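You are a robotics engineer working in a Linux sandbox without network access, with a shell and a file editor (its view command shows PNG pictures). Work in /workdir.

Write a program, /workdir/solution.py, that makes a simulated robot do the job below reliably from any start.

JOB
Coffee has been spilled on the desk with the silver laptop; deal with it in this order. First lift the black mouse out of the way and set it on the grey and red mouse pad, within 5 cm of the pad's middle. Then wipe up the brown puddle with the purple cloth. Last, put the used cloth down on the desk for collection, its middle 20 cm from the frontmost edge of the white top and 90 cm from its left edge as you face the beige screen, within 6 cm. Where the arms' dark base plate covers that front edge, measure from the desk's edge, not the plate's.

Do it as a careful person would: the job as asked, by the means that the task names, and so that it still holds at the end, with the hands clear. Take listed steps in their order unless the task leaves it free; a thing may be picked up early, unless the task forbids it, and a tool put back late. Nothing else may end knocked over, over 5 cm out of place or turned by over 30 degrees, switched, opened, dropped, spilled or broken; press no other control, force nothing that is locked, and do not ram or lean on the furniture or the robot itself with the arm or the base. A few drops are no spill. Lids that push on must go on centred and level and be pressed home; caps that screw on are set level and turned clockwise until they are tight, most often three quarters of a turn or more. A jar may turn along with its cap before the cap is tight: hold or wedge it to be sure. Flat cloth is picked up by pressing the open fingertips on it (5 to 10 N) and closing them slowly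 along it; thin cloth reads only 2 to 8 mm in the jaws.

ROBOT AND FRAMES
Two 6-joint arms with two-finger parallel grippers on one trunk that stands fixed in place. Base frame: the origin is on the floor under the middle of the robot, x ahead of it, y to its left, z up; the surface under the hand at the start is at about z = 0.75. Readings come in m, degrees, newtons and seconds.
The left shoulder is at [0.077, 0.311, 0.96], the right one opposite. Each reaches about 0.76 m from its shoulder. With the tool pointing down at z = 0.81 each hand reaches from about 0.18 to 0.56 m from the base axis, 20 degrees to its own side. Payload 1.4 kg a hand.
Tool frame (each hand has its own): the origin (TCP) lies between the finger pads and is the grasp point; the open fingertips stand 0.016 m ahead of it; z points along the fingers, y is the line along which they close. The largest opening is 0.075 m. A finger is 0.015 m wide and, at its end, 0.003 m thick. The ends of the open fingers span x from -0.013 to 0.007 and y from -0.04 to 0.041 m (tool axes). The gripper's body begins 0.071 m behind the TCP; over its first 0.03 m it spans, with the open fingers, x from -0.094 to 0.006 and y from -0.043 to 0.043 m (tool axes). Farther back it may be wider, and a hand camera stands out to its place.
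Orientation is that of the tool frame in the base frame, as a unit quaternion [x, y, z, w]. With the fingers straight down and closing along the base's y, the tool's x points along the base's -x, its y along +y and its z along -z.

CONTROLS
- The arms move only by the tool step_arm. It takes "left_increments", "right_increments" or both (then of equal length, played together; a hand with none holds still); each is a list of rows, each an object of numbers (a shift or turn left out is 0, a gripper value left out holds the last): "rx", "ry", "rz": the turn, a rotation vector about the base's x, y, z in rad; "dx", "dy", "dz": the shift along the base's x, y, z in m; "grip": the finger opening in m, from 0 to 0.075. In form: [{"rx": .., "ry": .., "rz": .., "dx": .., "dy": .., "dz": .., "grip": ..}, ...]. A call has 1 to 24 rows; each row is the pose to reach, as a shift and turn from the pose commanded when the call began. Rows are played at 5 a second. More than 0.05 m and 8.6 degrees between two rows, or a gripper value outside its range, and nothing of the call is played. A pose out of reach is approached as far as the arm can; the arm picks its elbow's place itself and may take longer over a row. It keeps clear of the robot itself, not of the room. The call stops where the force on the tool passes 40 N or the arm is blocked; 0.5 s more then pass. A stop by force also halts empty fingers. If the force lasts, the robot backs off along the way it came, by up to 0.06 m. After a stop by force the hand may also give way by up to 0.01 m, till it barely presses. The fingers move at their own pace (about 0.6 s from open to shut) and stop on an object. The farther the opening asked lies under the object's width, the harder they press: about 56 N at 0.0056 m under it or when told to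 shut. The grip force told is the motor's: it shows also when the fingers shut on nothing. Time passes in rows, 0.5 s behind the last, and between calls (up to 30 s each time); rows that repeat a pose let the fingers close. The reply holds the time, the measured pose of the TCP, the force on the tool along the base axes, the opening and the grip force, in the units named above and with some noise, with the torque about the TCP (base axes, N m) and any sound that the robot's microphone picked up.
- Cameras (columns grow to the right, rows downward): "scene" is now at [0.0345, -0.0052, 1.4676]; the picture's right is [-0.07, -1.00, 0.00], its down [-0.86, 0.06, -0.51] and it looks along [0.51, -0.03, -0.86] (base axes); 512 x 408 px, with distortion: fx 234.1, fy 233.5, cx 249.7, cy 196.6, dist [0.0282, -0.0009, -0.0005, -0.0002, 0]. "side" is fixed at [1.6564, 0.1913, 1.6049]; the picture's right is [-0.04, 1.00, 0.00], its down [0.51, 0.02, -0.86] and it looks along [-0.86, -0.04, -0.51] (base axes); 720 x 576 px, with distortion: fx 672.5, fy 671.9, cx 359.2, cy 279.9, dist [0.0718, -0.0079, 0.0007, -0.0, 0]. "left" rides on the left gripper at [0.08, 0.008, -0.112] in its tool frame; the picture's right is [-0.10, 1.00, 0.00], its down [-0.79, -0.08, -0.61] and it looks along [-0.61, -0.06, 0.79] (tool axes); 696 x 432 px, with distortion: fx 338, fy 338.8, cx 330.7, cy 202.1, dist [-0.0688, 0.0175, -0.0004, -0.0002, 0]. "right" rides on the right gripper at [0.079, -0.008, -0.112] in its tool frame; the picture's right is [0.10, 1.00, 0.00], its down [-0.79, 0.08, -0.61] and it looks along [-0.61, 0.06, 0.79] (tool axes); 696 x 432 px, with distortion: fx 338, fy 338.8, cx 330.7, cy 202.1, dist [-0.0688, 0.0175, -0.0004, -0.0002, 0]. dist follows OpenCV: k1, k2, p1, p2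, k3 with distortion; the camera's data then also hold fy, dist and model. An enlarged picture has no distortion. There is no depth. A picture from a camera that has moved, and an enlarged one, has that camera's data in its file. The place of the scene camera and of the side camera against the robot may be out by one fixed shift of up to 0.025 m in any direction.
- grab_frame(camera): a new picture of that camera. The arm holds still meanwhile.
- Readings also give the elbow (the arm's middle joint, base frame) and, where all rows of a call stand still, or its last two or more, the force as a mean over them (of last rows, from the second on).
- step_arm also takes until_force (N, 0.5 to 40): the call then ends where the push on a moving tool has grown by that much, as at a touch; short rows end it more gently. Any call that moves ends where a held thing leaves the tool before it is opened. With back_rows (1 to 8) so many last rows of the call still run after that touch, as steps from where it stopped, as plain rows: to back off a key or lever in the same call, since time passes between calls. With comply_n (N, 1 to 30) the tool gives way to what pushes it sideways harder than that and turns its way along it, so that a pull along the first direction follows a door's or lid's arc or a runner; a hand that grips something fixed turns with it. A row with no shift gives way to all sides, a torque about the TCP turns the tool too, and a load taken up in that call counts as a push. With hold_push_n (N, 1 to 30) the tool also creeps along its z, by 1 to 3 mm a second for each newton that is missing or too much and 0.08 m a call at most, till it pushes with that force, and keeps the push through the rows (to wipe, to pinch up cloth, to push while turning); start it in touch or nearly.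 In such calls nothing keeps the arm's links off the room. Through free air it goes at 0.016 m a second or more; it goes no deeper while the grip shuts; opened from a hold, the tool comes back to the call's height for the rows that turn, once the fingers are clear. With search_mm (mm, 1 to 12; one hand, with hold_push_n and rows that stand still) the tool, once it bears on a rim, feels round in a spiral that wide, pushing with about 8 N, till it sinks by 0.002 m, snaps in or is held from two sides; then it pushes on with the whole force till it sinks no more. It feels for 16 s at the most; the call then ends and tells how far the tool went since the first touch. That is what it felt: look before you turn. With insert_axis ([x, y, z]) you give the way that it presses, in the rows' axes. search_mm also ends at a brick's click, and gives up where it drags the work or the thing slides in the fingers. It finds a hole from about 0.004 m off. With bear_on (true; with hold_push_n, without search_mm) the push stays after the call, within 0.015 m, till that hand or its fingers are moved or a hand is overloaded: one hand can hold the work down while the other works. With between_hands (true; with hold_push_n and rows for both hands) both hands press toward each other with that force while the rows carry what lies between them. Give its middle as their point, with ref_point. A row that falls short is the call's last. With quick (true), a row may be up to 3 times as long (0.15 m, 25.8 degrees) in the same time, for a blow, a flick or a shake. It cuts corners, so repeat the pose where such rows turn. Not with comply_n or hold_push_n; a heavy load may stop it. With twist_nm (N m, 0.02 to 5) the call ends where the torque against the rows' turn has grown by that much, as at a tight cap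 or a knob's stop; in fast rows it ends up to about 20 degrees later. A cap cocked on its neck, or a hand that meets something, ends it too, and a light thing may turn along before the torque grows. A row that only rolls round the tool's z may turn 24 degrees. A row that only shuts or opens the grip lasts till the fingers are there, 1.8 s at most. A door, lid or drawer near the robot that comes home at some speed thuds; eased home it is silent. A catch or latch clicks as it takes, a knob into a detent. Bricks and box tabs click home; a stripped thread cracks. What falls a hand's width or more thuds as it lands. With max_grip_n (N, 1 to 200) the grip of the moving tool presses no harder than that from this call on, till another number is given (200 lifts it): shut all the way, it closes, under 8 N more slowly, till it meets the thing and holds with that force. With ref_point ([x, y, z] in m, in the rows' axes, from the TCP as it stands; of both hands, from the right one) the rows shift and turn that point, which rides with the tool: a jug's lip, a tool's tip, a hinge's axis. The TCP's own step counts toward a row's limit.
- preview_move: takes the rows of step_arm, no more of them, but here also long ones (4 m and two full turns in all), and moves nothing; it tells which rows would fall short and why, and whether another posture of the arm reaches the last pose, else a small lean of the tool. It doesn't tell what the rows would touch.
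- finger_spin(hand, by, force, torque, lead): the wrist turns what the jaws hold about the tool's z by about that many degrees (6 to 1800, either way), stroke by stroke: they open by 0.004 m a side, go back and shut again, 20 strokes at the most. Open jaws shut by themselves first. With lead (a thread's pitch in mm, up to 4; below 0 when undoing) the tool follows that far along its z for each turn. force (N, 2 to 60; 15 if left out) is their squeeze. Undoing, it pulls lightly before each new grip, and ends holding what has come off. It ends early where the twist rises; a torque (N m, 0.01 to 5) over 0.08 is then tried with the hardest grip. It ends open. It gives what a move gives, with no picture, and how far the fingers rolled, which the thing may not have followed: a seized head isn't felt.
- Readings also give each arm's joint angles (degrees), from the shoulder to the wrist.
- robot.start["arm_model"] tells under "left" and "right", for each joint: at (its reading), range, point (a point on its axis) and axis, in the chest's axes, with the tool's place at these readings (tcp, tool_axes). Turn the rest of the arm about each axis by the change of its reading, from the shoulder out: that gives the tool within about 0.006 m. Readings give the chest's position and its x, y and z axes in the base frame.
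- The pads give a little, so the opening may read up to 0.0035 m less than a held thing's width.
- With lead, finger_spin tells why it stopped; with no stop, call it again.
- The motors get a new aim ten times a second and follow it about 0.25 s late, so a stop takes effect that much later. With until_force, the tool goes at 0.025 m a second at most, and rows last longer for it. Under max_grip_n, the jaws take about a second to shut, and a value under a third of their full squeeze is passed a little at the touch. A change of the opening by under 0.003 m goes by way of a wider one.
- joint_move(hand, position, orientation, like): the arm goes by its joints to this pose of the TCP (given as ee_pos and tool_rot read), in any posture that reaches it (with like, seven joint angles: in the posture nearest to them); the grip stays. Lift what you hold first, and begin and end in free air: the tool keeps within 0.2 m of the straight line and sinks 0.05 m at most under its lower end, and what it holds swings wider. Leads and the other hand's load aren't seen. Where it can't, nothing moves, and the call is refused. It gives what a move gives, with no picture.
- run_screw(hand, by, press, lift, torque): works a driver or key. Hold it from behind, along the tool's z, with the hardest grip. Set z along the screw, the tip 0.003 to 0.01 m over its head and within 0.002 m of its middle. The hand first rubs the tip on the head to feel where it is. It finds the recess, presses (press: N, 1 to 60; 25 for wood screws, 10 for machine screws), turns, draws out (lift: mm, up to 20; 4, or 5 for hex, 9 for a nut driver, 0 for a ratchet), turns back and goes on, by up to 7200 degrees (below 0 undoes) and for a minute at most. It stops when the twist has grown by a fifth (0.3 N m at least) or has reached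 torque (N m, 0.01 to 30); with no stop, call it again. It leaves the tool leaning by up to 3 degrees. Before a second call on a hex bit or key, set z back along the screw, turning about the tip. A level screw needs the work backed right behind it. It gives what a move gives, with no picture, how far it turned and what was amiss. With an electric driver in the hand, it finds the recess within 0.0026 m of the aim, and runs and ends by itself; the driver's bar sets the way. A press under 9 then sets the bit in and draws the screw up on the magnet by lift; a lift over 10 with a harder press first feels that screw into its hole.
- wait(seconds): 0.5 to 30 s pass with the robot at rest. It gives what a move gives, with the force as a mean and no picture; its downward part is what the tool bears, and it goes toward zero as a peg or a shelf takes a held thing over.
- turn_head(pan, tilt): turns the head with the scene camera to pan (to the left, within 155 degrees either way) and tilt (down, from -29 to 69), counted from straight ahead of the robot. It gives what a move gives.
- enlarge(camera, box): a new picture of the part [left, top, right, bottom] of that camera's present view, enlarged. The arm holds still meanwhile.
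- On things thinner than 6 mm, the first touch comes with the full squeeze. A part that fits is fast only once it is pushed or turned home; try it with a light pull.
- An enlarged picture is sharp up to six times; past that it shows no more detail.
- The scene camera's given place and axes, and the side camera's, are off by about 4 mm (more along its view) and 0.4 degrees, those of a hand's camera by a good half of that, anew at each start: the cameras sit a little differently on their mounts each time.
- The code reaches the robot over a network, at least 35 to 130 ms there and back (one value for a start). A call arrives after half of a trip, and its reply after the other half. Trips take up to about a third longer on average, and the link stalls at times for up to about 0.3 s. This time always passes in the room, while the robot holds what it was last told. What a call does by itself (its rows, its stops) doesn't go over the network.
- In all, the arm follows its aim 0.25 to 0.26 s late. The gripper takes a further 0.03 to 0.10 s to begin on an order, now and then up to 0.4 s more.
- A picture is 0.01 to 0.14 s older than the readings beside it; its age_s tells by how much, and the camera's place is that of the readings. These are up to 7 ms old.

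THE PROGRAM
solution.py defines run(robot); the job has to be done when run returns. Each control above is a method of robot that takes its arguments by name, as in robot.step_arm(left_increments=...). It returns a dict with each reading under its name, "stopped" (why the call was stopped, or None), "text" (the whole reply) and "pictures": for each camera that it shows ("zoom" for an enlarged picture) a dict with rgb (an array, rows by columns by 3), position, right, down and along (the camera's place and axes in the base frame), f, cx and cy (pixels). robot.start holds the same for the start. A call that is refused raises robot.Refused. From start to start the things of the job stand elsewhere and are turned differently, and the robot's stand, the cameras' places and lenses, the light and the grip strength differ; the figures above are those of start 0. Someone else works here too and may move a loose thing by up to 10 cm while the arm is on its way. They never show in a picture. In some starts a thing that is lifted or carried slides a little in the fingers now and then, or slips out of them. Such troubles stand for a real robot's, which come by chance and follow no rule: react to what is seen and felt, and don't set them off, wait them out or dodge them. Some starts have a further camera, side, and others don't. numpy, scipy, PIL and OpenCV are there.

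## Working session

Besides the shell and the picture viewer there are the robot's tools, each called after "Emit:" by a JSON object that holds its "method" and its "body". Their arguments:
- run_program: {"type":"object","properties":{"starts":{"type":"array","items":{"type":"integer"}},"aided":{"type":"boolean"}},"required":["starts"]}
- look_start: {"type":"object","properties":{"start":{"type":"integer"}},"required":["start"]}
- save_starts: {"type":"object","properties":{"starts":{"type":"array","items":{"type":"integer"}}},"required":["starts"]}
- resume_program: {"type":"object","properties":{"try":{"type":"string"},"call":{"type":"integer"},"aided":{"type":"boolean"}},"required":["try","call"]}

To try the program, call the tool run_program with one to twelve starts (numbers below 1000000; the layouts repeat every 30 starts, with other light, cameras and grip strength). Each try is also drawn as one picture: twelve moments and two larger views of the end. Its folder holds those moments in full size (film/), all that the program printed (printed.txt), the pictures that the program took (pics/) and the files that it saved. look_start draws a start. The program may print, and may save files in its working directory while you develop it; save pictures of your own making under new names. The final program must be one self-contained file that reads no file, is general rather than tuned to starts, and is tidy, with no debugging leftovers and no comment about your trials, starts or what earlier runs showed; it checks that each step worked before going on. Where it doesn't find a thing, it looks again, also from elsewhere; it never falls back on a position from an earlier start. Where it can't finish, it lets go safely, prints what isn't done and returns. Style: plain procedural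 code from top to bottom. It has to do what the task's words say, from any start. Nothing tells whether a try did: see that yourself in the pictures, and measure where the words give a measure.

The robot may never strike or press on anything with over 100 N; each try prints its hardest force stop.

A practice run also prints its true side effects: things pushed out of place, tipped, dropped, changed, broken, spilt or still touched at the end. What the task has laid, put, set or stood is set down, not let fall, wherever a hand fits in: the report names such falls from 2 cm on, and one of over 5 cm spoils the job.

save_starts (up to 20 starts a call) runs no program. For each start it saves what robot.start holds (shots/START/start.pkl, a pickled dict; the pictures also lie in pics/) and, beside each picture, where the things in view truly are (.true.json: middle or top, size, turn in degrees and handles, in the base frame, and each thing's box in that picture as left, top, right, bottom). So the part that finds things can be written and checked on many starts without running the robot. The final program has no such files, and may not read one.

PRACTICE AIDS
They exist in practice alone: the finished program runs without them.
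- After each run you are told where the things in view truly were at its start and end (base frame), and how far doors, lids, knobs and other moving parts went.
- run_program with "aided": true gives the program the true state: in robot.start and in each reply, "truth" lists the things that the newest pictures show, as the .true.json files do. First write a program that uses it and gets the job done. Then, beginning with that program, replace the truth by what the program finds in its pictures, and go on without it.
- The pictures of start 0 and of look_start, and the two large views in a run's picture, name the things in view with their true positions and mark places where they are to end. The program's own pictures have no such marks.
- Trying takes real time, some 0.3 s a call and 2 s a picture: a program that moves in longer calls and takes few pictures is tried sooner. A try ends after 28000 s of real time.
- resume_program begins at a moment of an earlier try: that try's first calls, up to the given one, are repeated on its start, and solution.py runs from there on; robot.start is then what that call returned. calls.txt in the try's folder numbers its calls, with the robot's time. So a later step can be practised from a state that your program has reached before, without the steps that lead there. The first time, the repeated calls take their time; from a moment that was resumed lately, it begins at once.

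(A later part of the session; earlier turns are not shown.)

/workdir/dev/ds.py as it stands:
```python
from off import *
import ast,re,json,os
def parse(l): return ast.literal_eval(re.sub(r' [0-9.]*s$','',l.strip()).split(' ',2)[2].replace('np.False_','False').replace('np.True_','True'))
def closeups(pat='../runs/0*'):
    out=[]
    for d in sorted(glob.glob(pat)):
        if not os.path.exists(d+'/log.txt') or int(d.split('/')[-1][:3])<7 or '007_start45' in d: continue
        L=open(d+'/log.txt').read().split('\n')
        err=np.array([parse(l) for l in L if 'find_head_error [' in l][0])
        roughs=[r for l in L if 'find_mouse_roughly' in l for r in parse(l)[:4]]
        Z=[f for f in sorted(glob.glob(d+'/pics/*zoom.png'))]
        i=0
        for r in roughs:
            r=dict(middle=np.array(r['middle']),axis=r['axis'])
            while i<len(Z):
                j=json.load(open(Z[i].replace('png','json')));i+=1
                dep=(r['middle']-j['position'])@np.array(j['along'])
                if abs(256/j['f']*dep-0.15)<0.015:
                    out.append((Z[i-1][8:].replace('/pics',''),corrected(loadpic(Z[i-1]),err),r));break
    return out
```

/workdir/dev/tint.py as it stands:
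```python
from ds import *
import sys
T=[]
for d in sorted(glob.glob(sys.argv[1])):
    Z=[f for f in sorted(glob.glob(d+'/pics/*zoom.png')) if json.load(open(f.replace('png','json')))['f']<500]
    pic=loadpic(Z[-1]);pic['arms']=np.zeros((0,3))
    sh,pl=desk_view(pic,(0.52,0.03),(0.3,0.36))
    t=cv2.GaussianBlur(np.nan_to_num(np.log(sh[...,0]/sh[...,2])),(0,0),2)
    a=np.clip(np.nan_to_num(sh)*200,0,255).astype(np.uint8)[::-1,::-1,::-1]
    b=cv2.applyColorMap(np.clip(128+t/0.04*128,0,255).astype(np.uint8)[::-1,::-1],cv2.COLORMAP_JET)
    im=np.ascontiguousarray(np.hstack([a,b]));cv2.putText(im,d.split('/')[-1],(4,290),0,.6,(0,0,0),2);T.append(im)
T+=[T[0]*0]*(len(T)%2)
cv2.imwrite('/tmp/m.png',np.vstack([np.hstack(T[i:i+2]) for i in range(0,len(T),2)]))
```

View /tmp/m.png

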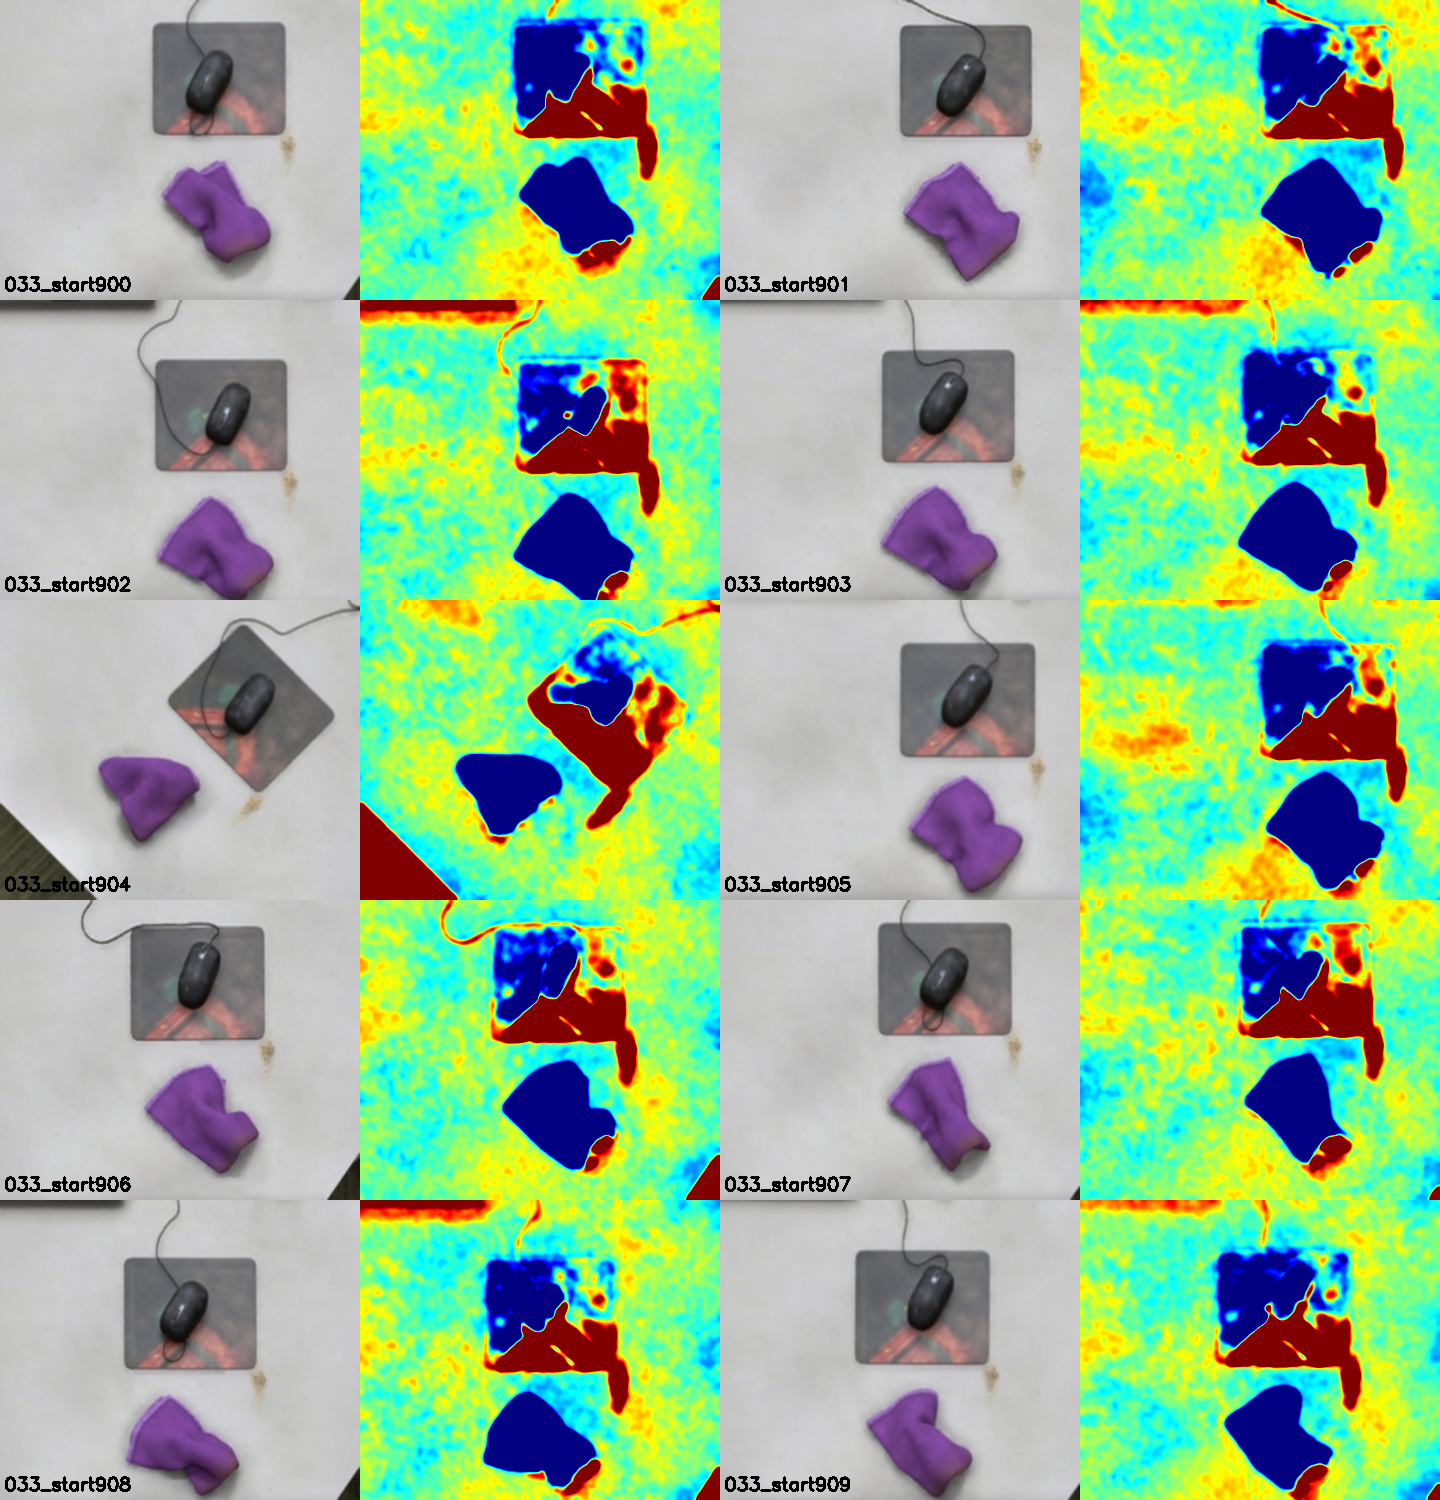

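Emit:
{"method": "run_program", "body": {"starts": [910,911,912,913,914,915,916,917,918,919]}}

```text
start 910: the program ran to its end; ended at 174 s after 130 calls; force stops 0; side effects: none; picture: runs/034_start910/film.png
truly, at the start (base frame, m): mouse middle [0.534, 0.309, 0.768], turned 175.0 degrees; mouse pad middle [0.593, -0.054, 0.751], its own corners [[0.488, 0.073, 0.752], [0.488, -0.18, 0.752], [0.699, -0.18, 0.752], [0.699, 0.072, 0.752]], 100% lying open; purple cloth middle [0.622, -0.333, 0.757], its own corners [[0.722, -0.418, 0.752], [0.724, -0.413, 0.755], [0.723, -0.409, 0.759], [0.71, -0.418, 0.763]], 26% lying open; desk front strip top [0.246, 0.295, 0.75], turned -90.0 degrees; USB stick middle [0.45, 0.694, 0.754], turned 0.0 degrees; right mouse button middle [0.516, 0.279, 0.773], turned to -0.0 degrees (shut 0.0, open 2.0); scroll wheel middle [0.531, 0.278, 0.774], turned to 0.0 degrees (shut 0.0, open 360.0); left mouse button middle [0.544, 0.276, 0.774], turned to -0.0 degrees (shut 0.0, open 2.0); surface cleaner bottle trigger middle [0.641, 0.721, 0.93], turned to -0.0 degrees (shut 0.0, open 20.0); surface cleaner bottle middle [0.63, 0.75, 0.862], turned 110.0 degrees
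truly, at the end (base frame, m): mouse middle [0.595, -0.047, 0.773], turned 55.0 degrees; mouse pad middle [0.593, -0.054, 0.751], its own corners [[0.488, 0.073, 0.752], [0.488, -0.18, 0.752], [0.699, -0.18, 0.752], [0.699, 0.072, 0.752]], 100% lying open; purple cloth middle [0.323, -0.045, 0.774], its own corners [[0.388, -0.01, 0.752], [0.408, 0.004, 0.752], [0.41, 0.011, 0.753], [0.426, -0.016, 0.752]], 18% lying open; desk front strip top [0.246, 0.295, 0.75], turned -90.0 degrees; USB stick middle [0.45, 0.694, 0.754], turned 0.0 degrees
truly, parts that move: right mouse button turns from 0 (shut) to 2 (open) degrees: -0 at the start, -0 to -0 on the way, -0 at the end; scroll wheel turns from 0 (shut) to 360 (open) degrees: 0 at the start, 0 to 0 on the way, 0 at the end; left mouse button turns from 0 (shut) to 2 (open) degrees: -0 at the start, -0 to -0 on the way, -0 at the end; surface cleaner bottle trigger turns from 0 (shut) to 20 (open) degrees: -0 at the start, -0 to -0 on the way, -0 at the end; laptop lid turns from 0 (shut) to 130 (open) degrees: -0 at the start, -0 to -0 on the way, -0 at the end
Done: mouse on the pad, coffee wiped up, cloth put down.

start 911: the program ran to its end; ended at 168 s after 110 calls; force stops 0; side effects: none; picture: runs/034_start911/film.png
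truly, at the start (base frame, m): mouse middle [0.543, 0.339, 0.768], turned -142.0 degrees; mouse pad middle [0.593, -0.004, 0.751], its own corners [[0.488, 0.123, 0.752], [0.488, -0.13, 0.752], [0.699, -0.13, 0.752], [0.699, 0.122, 0.752]], 100% lying open; purple cloth middle [0.622, -0.283, 0.757], its own corners [[0.722, -0.368, 0.752], [0.724, -0.363, 0.755], [0.723, -0.359, 0.759], [0.71, -0.368, 0.763]], 26% lying open; desk front strip top [0.246, 0.345, 0.75], turned -90.0 degrees; right mouse button middle [0.551, 0.305, 0.773], turned to -0.0 degrees (shut 0.0, open 2.0); scroll wheel middle [0.562, 0.314, 0.774], turned to 0.0 degrees (shut 0.0, open 360.0); USB stick middle [0.45, 0.744, 0.754], turned 0.0 degrees; left mouse button middle [0.573, 0.322, 0.774], turned to -0.0 degrees (shut 0.0, open 2.0)
truly, at the end (base frame, m): mouse middle [0.599, 0.012, 0.77], turned -118.0 degrees; mouse pad middle [0.594, -0.004, 0.751], its own corners [[0.488, 0.123, 0.752], [0.488, -0.13, 0.752], [0.699, -0.13, 0.752], [0.699, 0.122, 0.752]], 100% lying open; purple cloth middle [0.313, 0.021, 0.772], its own corners [[0.398, 0.042, 0.752], [0.4, 0.048, 0.753], [0.425, 0.063, 0.752], [0.424, 0.05, 0.753]], 20% lying open; desk front strip top [0.246, 0.345, 0.75], turned -90.0 degrees
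truly, parts that move: right mouse button turns from 0 (shut) to 2 (open) degrees: -0 at the start, -0 to -0 on the way, -0 at the end; scroll wheel turns from 0 (shut) to 360 (open) degrees: 0 at the start, 0 to 0 on the way, -0 at the end; left mouse button turns from 0 (shut) to 2 (open) degrees: -0 at the start, -0 to -0 on the way, -0 at the end; surface cleaner bottle trigger turns from 0 (shut) to 20 (open) degrees: -0 at the start, -0 to -0 on the way, -0 at the end; laptop lid turns from 0 (shut) to 130 (open) degrees: -0 at the start, -0 to -0 on the way, -0 at the end
Done: mouse on the pad, coffee wiped up, cloth put down.

start 912: the program ran to its end; ended at 160 s after 110 calls; force stops 0; side effects: none; picture: runs/034_start912/film.png
truly, at the start (base frame, m): mouse middle [0.64, 0.196, 0.768], turned 41.0 degrees; mouse pad middle [0.593, -0.104, 0.751], its own corners [[0.488, 0.023, 0.752], [0.488, -0.23, 0.752], [0.699, -0.23, 0.752], [0.699, 0.022, 0.752]], 100% lying open; purple cloth middle [0.622, -0.383, 0.757], its own corners [[0.722, -0.468, 0.752], [0.724, -0.463, 0.755], [0.723, -0.459, 0.759], [0.71, -0.468, 0.763]], 26% lying open; desk front strip top [0.246, 0.245, 0.75], turned -90.0 degrees; USB stick middle [0.45, 0.644, 0.754], turned 0.0 degrees; surface cleaner bottle trigger middle [0.641, 0.671, 0.93], turned to -0.0 degrees (shut 0.0, open 20.0); surface cleaner bottle middle [0.63, 0.7, 0.862], turned 110.0 degrees; left mouse button middle [0.609, 0.211, 0.774], turned to -0.0 degrees (shut 0.0, open 2.0); scroll wheel middle [0.62, 0.219, 0.774], turned to -0.0 degrees (shut 0.0, open 360.0); right mouse button middle [0.631, 0.229, 0.773], turned to -0.0 degrees (shut 0.0, open 2.0)
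truly, at the end (base frame, m): mouse middle [0.587, -0.091, 0.77], turned 55.0 degrees; mouse pad middle [0.593, -0.104, 0.751], its own corners [[0.488, 0.023, 0.752], [0.488, -0.23, 0.752], [0.699, -0.23, 0.752], [0.699, 0.022, 0.752]], 100% lying open; purple cloth middle [0.332, -0.116, 0.774], its own corners [[0.389, -0.127, 0.752], [0.443, -0.121, 0.752], [0.446, -0.103, 0.755], [0.443, -0.113, 0.76]], 17% lying open; desk front strip top [0.246, 0.245, 0.75], turned -90.0 degrees; USB stick middle [0.45, 0.644, 0.754], turned 0.0 degrees
truly, parts that move: surface cleaner bottle trigger turns from 0 (shut) to 20 (open) degrees: -0 at the start, -0 to -0 on the way, -0 at the end; left mouse button turns from 0 (shut) to 2 (open) degrees: -0 at the start, -0 to -0 on the way, -0 at the end; scroll wheel turns from 0 (shut) to 360 (open) degrees: -0 at the start, -0 to -0 on the way, -0 at the end; right mouse button turns from 0 (shut) to 2 (open) degrees: -0 at the start, -0 to -0 on the way, -0 at the end; laptop lid turns from 0 (shut) to 130 (open) degrees: -0 at the start, -0 to -0 on the way, -0 at the end
Done: mouse on the pad, coffee wiped up, cloth put down.

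start 913: the program ran to its end; ended at 153 s after 104 calls; force stops 0; side effects: none; picture: runs/034_start913/film.png
truly, at the start (base frame, m): mouse middle [0.468, 0.28, 0.768], turned -89.0 degrees; mouse pad middle [0.593, -0.004, 0.751], its own corners [[0.488, 0.123, 0.752], [0.488, -0.13, 0.752], [0.699, -0.13, 0.752], [0.699, 0.122, 0.752]], 100% lying open; purple cloth middle [0.622, -0.283, 0.757], its own corners [[0.722, -0.368, 0.752], [0.724, -0.363, 0.755], [0.723, -0.359, 0.759], [0.71, -0.368, 0.763]], 26% lying open; desk front strip top [0.246, 0.345, 0.75], turned -90.0 degrees; left mouse button middle [0.499, 0.294, 0.774], turned to -0.0 degrees (shut 0.0, open 2.0); scroll wheel middle [0.499, 0.281, 0.774], turned to 0.0 degrees (shut 0.0, open 360.0); right mouse button middle [0.5, 0.266, 0.773], turned to -0.0 degrees (shut 0.0, open 2.0); USB stick middle [0.45, 0.744, 0.754], turned 0.0 degrees
truly, at the end (base frame, m): mouse middle [0.596, -0.003, 0.77], turned -118.0 degrees; mouse pad middle [0.593, -0.004, 0.751], its own corners [[0.488, 0.123, 0.752], [0.488, -0.13, 0.752], [0.699, -0.13, 0.752], [0.699, 0.122, 0.752]], 100% lying open; purple cloth middle [0.316, 0.001, 0.772], its own corners [[0.376, 0.016, 0.753], [0.414, 0.034, 0.752], [0.418, 0.037, 0.753], [0.421, 0.025, 0.76]], 19% lying open; desk front strip top [0.246, 0.345, 0.75], turned -90.0 degrees
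truly, parts that move: left mouse button turns from 0 (shut) to 2 (open) degrees: -0 at the start, -0 to -0 on the way, -0 at the end; scroll wheel turns from 0 (shut) to 360 (open) degrees: 0 at the start, 0 to 0 on the way, 0 at the end; right mouse button turns from 0 (shut) to 2 (open) degrees: -0 at the start, -0 to -0 on the way, -0 at the end; laptop lid turns from 0 (shut) to 130 (open) degrees: -0 at the start, -0 to -0 on the way, -0 at the end
Done: mouse on the pad, coffee wiped up, cloth put down.

start 914: the program ran to its end; ended at 162 s after 119 calls; force stops 0; side effects: none; picture: runs/034_start914/film.png
truly, at the start (base frame, m): mouse middle [0.493, 0.281, 0.768], turned 143.0 degrees; mouse pad middle [0.593, -0.054, 0.751], its own corners [[0.488, 0.073, 0.752], [0.488, -0.18, 0.752], [0.699, -0.18, 0.752], [0.699, 0.072, 0.752]], 100% lying open; purple cloth middle [0.622, -0.333, 0.757], its own corners [[0.722, -0.418, 0.752], [0.724, -0.413, 0.755], [0.723, -0.409, 0.759], [0.71, -0.418, 0.763]], 26% lying open; desk front strip top [0.246, 0.295, 0.75], turned -90.0 degrees; right mouse button middle [0.462, 0.265, 0.773], turned to -0.0 degrees (shut 0.0, open 2.0); scroll wheel middle [0.475, 0.256, 0.774], turned to 0.0 degrees (shut 0.0, open 360.0); left mouse button middle [0.485, 0.248, 0.774], turned to -0.0 degrees (shut 0.0, open 2.0); USB stick middle [0.45, 0.694, 0.754], turned 0.0 degrees
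truly, at the end (base frame, m): mouse middle [0.607, -0.062, 0.772], turned 60.0 degrees; mouse pad middle [0.593, -0.054, 0.751], its own corners [[0.488, 0.073, 0.752], [0.488, -0.18, 0.752], [0.699, -0.18, 0.752], [0.699, 0.072, 0.752]], 100% lying open; purple cloth middle [0.313, -0.031, 0.772], its own corners [[0.401, 0.003, 0.752], [0.406, -0.007, 0.752], [0.427, 0.009, 0.752], [0.426, -0.005, 0.752]], 21% lying open; desk front strip top [0.246, 0.295, 0.75], turned -90.0 degrees; USB stick middle [0.45, 0.694, 0.754], turned 0.0 degrees
truly, parts that move: right mouse button turns from 0 (shut) to 2 (open) degrees: -0 at the start, -0 to -0 on the way, -0 at the end; scroll wheel turns from 0 (shut) to 360 (open) degrees: 0 at the start, 0 to 0 on the way, 0 at the end; left mouse button turns from 0 (shut) to 2 (open) degrees: -0 at the start, -0 to -0 on the way, -0 at the end; laptop lid turns from 0 (shut) to 130 (open) degrees: -0 at the start, -0 to -0 on the way, -0 at the end
Done: mouse on the pad, coffee wiped up, cloth put down.

start 915: the program ran to its end; ended at 222 s after 155 calls; force stops 0; side effects: none; picture: runs/034_start915/film.png
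truly, at the start (base frame, m): mouse middle [0.609, 0.351, 0.768], turned -172.0 degrees; mouse pad middle [0.643, -0.003, 0.751], its own corners [[0.538, 0.123, 0.752], [0.538, -0.13, 0.752], [0.749, -0.13, 0.752], [0.749, 0.123, 0.752]], 100% lying open; purple cloth middle [0.672, -0.283, 0.757], its own corners [[0.772, -0.368, 0.752], [0.774, -0.362, 0.755], [0.773, -0.359, 0.759], [0.76, -0.368, 0.763]], 26% lying open; desk front strip top [0.296, 0.345, 0.75], turned -90.0 degrees; USB stick middle [0.5, 0.745, 0.754], turned 0.0 degrees; right mouse button middle [0.599, 0.318, 0.773], turned to -0.0 degrees (shut 0.0, open 2.0); scroll wheel middle [0.613, 0.32, 0.774], turned to 0.0 degrees (shut 0.0, open 360.0)
truly, at the end (base frame, m): mouse middle [0.646, -0.008, 0.77], turned -119.0 degrees; mouse pad middle [0.643, -0.004, 0.751], its own corners [[0.538, 0.123, 0.752], [0.538, -0.13, 0.752], [0.749, -0.13, 0.752], [0.749, 0.123, 0.752]], 100% lying open; purple cloth middle [0.365, 0.0, 0.769], its own corners [[0.422, -0.053, 0.752], [0.477, 0.008, 0.752], [0.484, 0.017, 0.752], [0.484, -0.001, 0.756]], 22% lying open; desk front strip top [0.296, 0.345, 0.75], turned -90.0 degrees
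truly, parts that move: right mouse button turns from 0 (shut) to 2 (open) degrees: -0 at the start, -0 to -0 on the way, -0 at the end; scroll wheel turns from 0 (shut) to 360 (open) degrees: 0 at the start, 0 to 0 on the way, -0 at the end; left mouse button turns from 0 (shut) to 2 (open) degrees: -0 at the start, -0 to -0 on the way, -0 at the end; surface cleaner bottle trigger turns from 0 (shut) to 20 (open) degrees: -0 at the start, -0 to -0 on the way, -0 at the end; laptop lid turns from 0 (shut) to 130 (open) degrees: -0 at the start, -0 to -0 on the way, -0 at the end
Done: mouse on the pad, coffee wiped up, cloth put down.

start 916: the program ran to its end; ended at 153 s after 103 calls; force stops 0; side effects: none; picture: runs/034_start916/film.png
truly, at the start (base frame, m): mouse middle [0.662, 0.322, 0.768], turned -136.0 degrees; mouse pad middle [0.643, -0.054, 0.751], its own corners [[0.538, 0.073, 0.752], [0.538, -0.18, 0.752], [0.749, -0.18, 0.752], [0.749, 0.072, 0.752]], 100% lying open; purple cloth middle [0.672, -0.333, 0.757], its own corners [[0.772, -0.418, 0.752], [0.774, -0.413, 0.755], [0.773, -0.409, 0.759], [0.76, -0.418, 0.763]], 26% lying open; desk front strip top [0.296, 0.295, 0.75], turned -90.0 degrees; USB stick middle [0.5, 0.694, 0.754], turned 0.0 degrees
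truly, at the end (base frame, m): mouse middle [0.65, -0.046, 0.77], turned -124.0 degrees; mouse pad middle [0.643, -0.054, 0.751], its own corners [[0.538, 0.073, 0.752], [0.538, -0.18, 0.752], [0.749, -0.18, 0.752], [0.749, 0.072, 0.752]], 100% lying open; purple cloth middle [0.359, -0.053, 0.774], its own corners [[0.407, -0.064, 0.752], [0.469, -0.042, 0.752], [0.471, -0.037, 0.752], [0.468, -0.048, 0.759]], 18% lying open; desk front strip top [0.296, 0.295, 0.75], turned -90.0 degrees
truly, parts that move: right mouse button turns from 0 (shut) to 2 (open) degrees: -0 at the start, -0 to -0 on the way, -0 at the end; scroll wheel turns from 0 (shut) to 360 (open) degrees: 0 at the start, 0 to 0 on the way, -0 at the end; left mouse button turns from 0 (shut) to 2 (open) degrees: -0 at the start, -0 to -0 on the way, -0 at the end; surface cleaner bottle trigger turns from 0 (shut) to 20 (open) degrees: -0 at the start, -0 to -0 on the way, -0 at the end; laptop lid turns from 0 (shut) to 130 (open) degrees: -0 at the start, -0 to -0 on the way, -0 at the end
Done: mouse on the pad, coffee wiped up, cloth put down.

start 917: the program ran to its end; ended at 174 s after 123 calls; force stops 0; side effects: none; picture: runs/034_start917/film.png
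truly, at the start (base frame, m): mouse middle [0.598, 0.233, 0.768], turned -15.0 degrees; mouse pad middle [0.593, -0.054, 0.751], its own corners [[0.488, 0.073, 0.752], [0.488, -0.18, 0.752], [0.699, -0.18, 0.752], [0.699, 0.072, 0.752]], 100% lying open; purple cloth middle [0.622, -0.333, 0.757], its own corners [[0.722, -0.418, 0.752], [0.724, -0.413, 0.755], [0.723, -0.409, 0.759], [0.71, -0.418, 0.763]], 26% lying open; desk front strip top [0.246, 0.295, 0.75], turned -90.0 degrees; USB stick middle [0.45, 0.694, 0.754], turned 0.0 degrees; surface cleaner bottle trigger middle [0.641, 0.721, 0.93], turned to -0.0 degrees (shut 0.0, open 20.0); surface cleaner bottle middle [0.63, 0.75, 0.862], turned 110.0 degrees; left mouse button middle [0.593, 0.267, 0.774], turned to -0.0 degrees (shut 0.0, open 2.0); scroll wheel middle [0.606, 0.263, 0.774], turned to 0.0 degrees (shut 0.0, open 360.0); right mouse button middle [0.62, 0.26, 0.773], turned to -0.0 degrees (shut 0.0, open 2.0)
truly, at the end (base frame, m): mouse middle [0.596, -0.057, 0.77], turned -123.0 degrees; mouse pad middle [0.593, -0.054, 0.751], its own corners [[0.488, 0.073, 0.752], [0.488, -0.18, 0.752], [0.699, -0.18, 0.752], [0.699, 0.072, 0.752]], 100% lying open; purple cloth middle [0.317, -0.059, 0.77], its own corners [[0.313, -0.014, 0.752], [0.378, -0.073, 0.754], [0.436, -0.05, 0.752], [0.437, -0.054, 0.755]], 21% lying open; desk front strip top [0.246, 0.295, 0.75], turned -90.0 degrees; USB stick middle [0.45, 0.694, 0.754], turned 0.0 degrees
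truly, parts that move: surface cleaner bottle trigger turns from 0 (shut) to 20 (open) degrees: -0 at the start, -0 to -0 on the way, -0 at the end; left mouse button turns from 0 (shut) to 2 (open) degrees: -0 at the start, -0 to -0 on the way, -0 at the end; scroll wheel turns from 0 (shut) to 360 (open) degrees: 0 at the start, 0 to 0 on the way, 0 at the end; right mouse button turns from 0 (shut) to 2 (open) degrees: -0 at the start, -0 to -0 on the way, -0 at the end; laptop lid turns from 0 (shut) to 130 (open) degrees: -0 at the start, -0 to -0 on the way, -0 at the end
Done: mouse on the pad, coffee wiped up, cloth put down.

start 918: the program ran to its end; ended at 179 s after 120 calls; force stops 0; side effects: none; picture: runs/034_start918/film.png
truly, at the start (base frame, m): mouse middle [0.642, 0.283, 0.768], turned 147.0 degrees; mouse pad middle [0.593, -0.053, 0.751], its own corners [[0.488, 0.073, 0.752], [0.488, -0.18, 0.752], [0.699, -0.18, 0.752], [0.699, 0.073, 0.752]], 100% lying open; purple cloth middle [0.622, -0.333, 0.757], its own corners [[0.722, -0.418, 0.752], [0.724, -0.412, 0.755], [0.723, -0.409, 0.759], [0.71, -0.418, 0.763]], 26% lying open; desk front strip top [0.246, 0.295, 0.75], turned -90.0 degrees; USB stick middle [0.45, 0.695, 0.754], turned 0.0 degrees; surface cleaner bottle trigger middle [0.64, 0.721, 0.93], turned to -0.0 degrees (shut 0.0, open 20.0); surface cleaner bottle middle [0.63, 0.75, 0.862], turned 110.0 degrees; right mouse button middle [0.612, 0.265, 0.773], turned to -0.0 degrees (shut 0.0, open 2.0); left mouse button middle [0.636, 0.249, 0.774], turned to -0.0 degrees (shut 0.0, open 2.0)
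truly, at the end (base frame, m): mouse middle [0.608, -0.047, 0.773], turned 53.0 degrees; mouse pad middle [0.594, -0.054, 0.751], its own corners [[0.488, 0.073, 0.752], [0.488, -0.18, 0.752], [0.699, -0.18, 0.752], [0.699, 0.073, 0.752]], 100% lying open; purple cloth middle [0.308, -0.034, 0.771], its own corners [[0.353, -0.016, 0.752], [0.381, -0.002, 0.752], [0.409, 0.029, 0.752], [0.412, 0.015, 0.754]], 21% lying open; desk front strip top [0.246, 0.295, 0.75], turned -90.0 degrees; USB stick middle [0.45, 0.695, 0.754], turned 0.0 degrees
truly, parts that move: surface cleaner bottle trigger turns from 0 (shut) to 20 (open) degrees: -0 at the start, -0 to -0 on the way, -0 at the end; right mouse button turns from 0 (shut) to 2 (open) degrees: -0 at the start, -0 to -0 on the way, -0 at the end; left mouse button turns from 0 (shut) to 2 (open) degrees: -0 at the start, -0 to -0 on the way, -0 at the end; scroll wheel turns from 0 (shut) to 360 (open) degrees: 0 at the start, 0 to 0 on the way, 0 at the end; laptop lid turns from 0 (shut) to 130 (open) degrees: -0 at the start, -0 to -0 on the way, -0 at the end
Done: mouse on the pad, coffee wiped up, cloth put down.

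start 919: the program ran to its end; ended at 205 s after 135 calls; force stops 0; side effects: none; picture: runs/034_start919/film.png
truly, at the start (base frame, m): mouse middle [0.638, 0.324, 0.768], turned 158.0 degrees; mouse pad middle [0.643, -0.054, 0.751], its own corners [[0.538, 0.073, 0.752], [0.538, -0.18, 0.752], [0.749, -0.18, 0.752], [0.749, 0.072, 0.752]], 100% lying open; purple cloth middle [0.672, -0.333, 0.757], its own corners [[0.772, -0.418, 0.752], [0.774, -0.413, 0.755], [0.773, -0.409, 0.759], [0.76, -0.418, 0.763]], 26% lying open; desk front strip top [0.296, 0.295, 0.75], turned -90.0 degrees; USB stick middle [0.5, 0.694, 0.754], turned 0.0 degrees; right mouse button middle [0.613, 0.3, 0.773], turned to -0.0 degrees (shut 0.0, open 2.0); scroll wheel middle [0.627, 0.295, 0.774], turned to 0.0 degrees (shut 0.0, open 360.0); surface cleaner bottle trigger middle [0.691, 0.721, 0.93], turned to -0.0 degrees (shut 0.0, open 20.0); left mouse button middle [0.639, 0.29, 0.774], turned to -0.0 degrees (shut 0.0, open 2.0); surface cleaner bottle middle [0.68, 0.75, 0.862], turned 110.0 degrees
truly, at the end (base frame, m): mouse middle [0.633, -0.039, 0.773], turned 59.0 degrees; mouse pad middle [0.643, -0.054, 0.751], its own corners [[0.539, 0.072, 0.752], [0.538, -0.18, 0.752], [0.749, -0.18, 0.752], [0.749, 0.072, 0.752]], 100% lying open; purple cloth middle [0.369, -0.052, 0.774], its own corners [[0.442, -0.02, 0.752], [0.464, -0.056, 0.752], [0.478, -0.043, 0.772], [0.473, -0.047, 0.776]], 15% lying open; desk front strip top [0.296, 0.295, 0.75], turned -90.0 degrees
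truly, parts that move: right mouse button turns from 0 (shut) to 2 (open) degrees: -0 at the start, -0 to -0 on the way, -0 at the end; scroll wheel turns from 0 (shut) to 360 (open) degrees: 0 at the start, 0 to 0 on the way, 0 at the end; surface cleaner bottle trigger turns from 0 (shut) to 20 (open) degrees: -0 at the start, -0 to -0 on the way, -0 at the end; left mouse button turns from 0 (shut) to 2 (open) degrees: -0 at the start, -0 to -0 on the way, -0 at the end; laptop lid turns from 0 (shut) to 130 (open) degrees: -0 at the start, -0 to -0 on the way, -0 at the end
Done: mouse on the pad, coffee wiped up, cloth put down.
```

```bash
cd /workdir/dev; python3 tint.py '../runs/034_*'; md5sum ../solution.py; for d in ../runs/033_* ../runs/034_*; do echo -n "${d:8}:$(( ($(ls $d/pics | grep -c '\(left\|right\).png') - 2) )) "; done
```

```text
b093f3e3699dcc478032fd71e57b730b  ../solution.py
033_start900:4 033_start901:6 033_start902:4 033_start903:2 033_start904:4 033_start905:4 033_start906:2 033_start907:2 033_start908:2 033_start909:2 034_start910:2 034_start911:2 034_start912:2 034_start913:2 034_start914:2 034_start915:8 034_start916:2 034_start917:2 034_start918:2 034_start919:2 
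```

View /tmp/m.png

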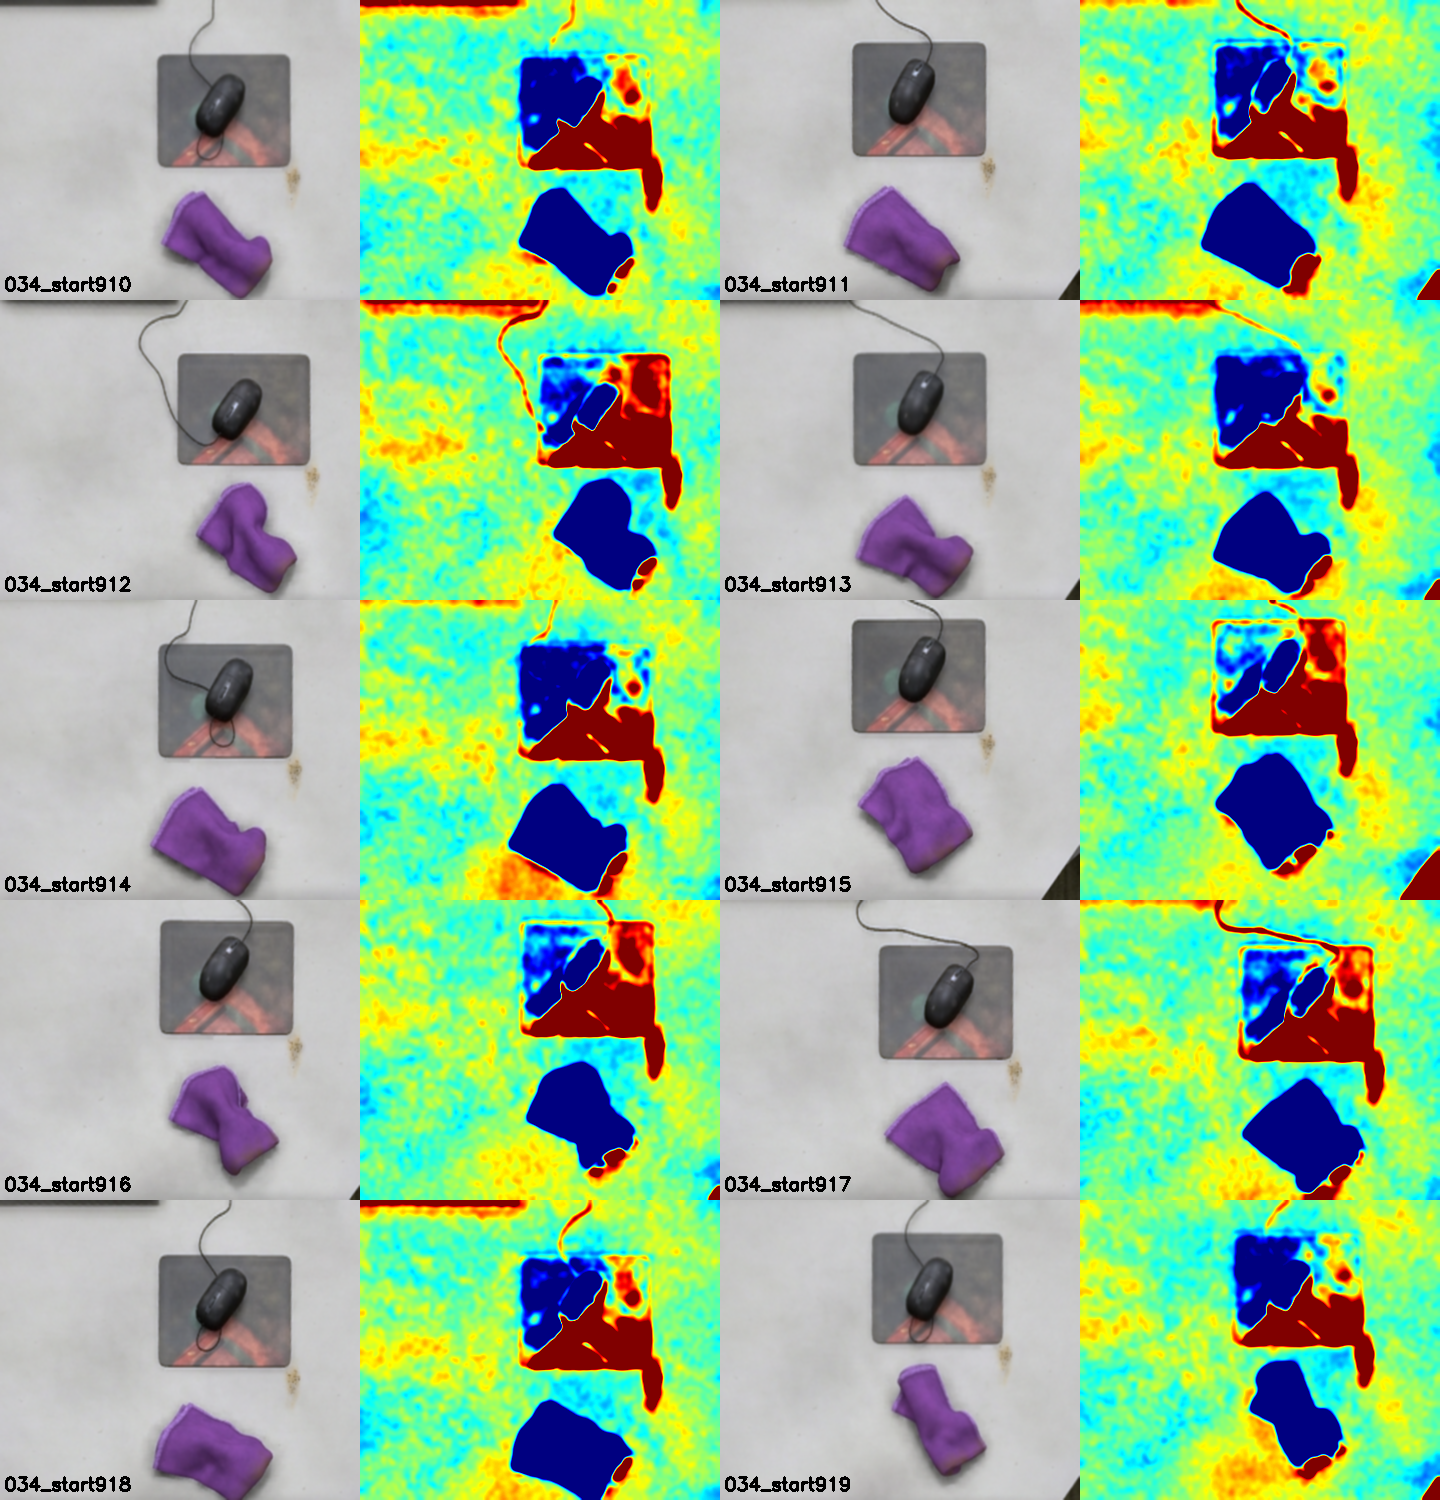

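```bash
cd /workdir/runs; t(){ awk -v a=$2 -v b=$3 '{if($1>=a&&$1<=b)printf "%s%s%.1f ", $1, substr($4,1,1), $2-t; t=$2}' $1/calls.txt; echo; }; t 034_start915 14 102; t 033_start902 14 40; t 034_start919 98 135
```

```text
14e0.1 15e0.5 16s6.4 17s0.8 18g0.1 19s2.1 20g0.1 21s1.1 22s1.5 23s5.0 24e0.1 25e0.5 26s3.5 27s0.8 28g0.1 29s2.1 30g0.2 31s1.3 32s1.1 33s1.4 34s0.8 35s1.4 36s1.1 37s0.8 38s1.8 39s1.0 40s0.9 41s2.0 42s2.9 43s1.2 44e0.1 45e0.6 46s3.7 47g0.1 48s2.1 49g0.1 50s1.3 51s1.2 52s0.9 53s1.5 54s0.8 55s1.4 56s0.9 57s2.0 58s1.0 59s1.0 60s2.1 61s3.0 62s1.2 63e0.1 64e0.6 65e1.0 66s5.5 67g0.1 68s2.2 69g0.1 70s1.1 71s1.3 72s1.0 73s0.8 74s0.8 75s1.9 76s1.4 77s1.2 78s1.6 79s1.6 80s1.6 81s1.6 82s0.9 83s1.2 84s0.8 85s0.8 86s0.8 87s0.8 88s1.3 89s2.0 90s4.3 91e0.1 92e0.5 93e1.0 94e0.9 95e0.2 96e0.3 97s3.7 98s1.4 99e0.1 100s1.0 101s1.4 102s4.2 
14e0.1 15e0.6 16e1.0 17s6.3 18s0.8 19g0.1 20s2.0 21g0.1 22s1.2 23s1.7 24s5.0 25e0.2 26e0.5 27e1.0 28s6.0 29s0.9 30g0.1 31s2.3 32g0.1 33s1.1 34s0.9 35s1.4 36s1.1 37s1.0 38s0.8 39s0.9 40s1.0 
98s1.6 99s2.4 100e0.0 101s1.3 102s2.1 103s0.8 104s0.8 105s0.8 106s0.7 107s1.8 108s1.6 109s3.2 110e0.0 111s3.6 112s1.4 113e0.1 114s0.9 115s0.8 116s0.8 117s0.7 118s0.9 119s1.4 120s2.8 121s1.4 122s1.8 123s1.2 124s2.2 125s0.7 126s0.8 127s0.8 128s0.8 129s6.4 130s1.8 131s3.3 132e0.1 133e0.2 134e0.4 135e0.9 
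```

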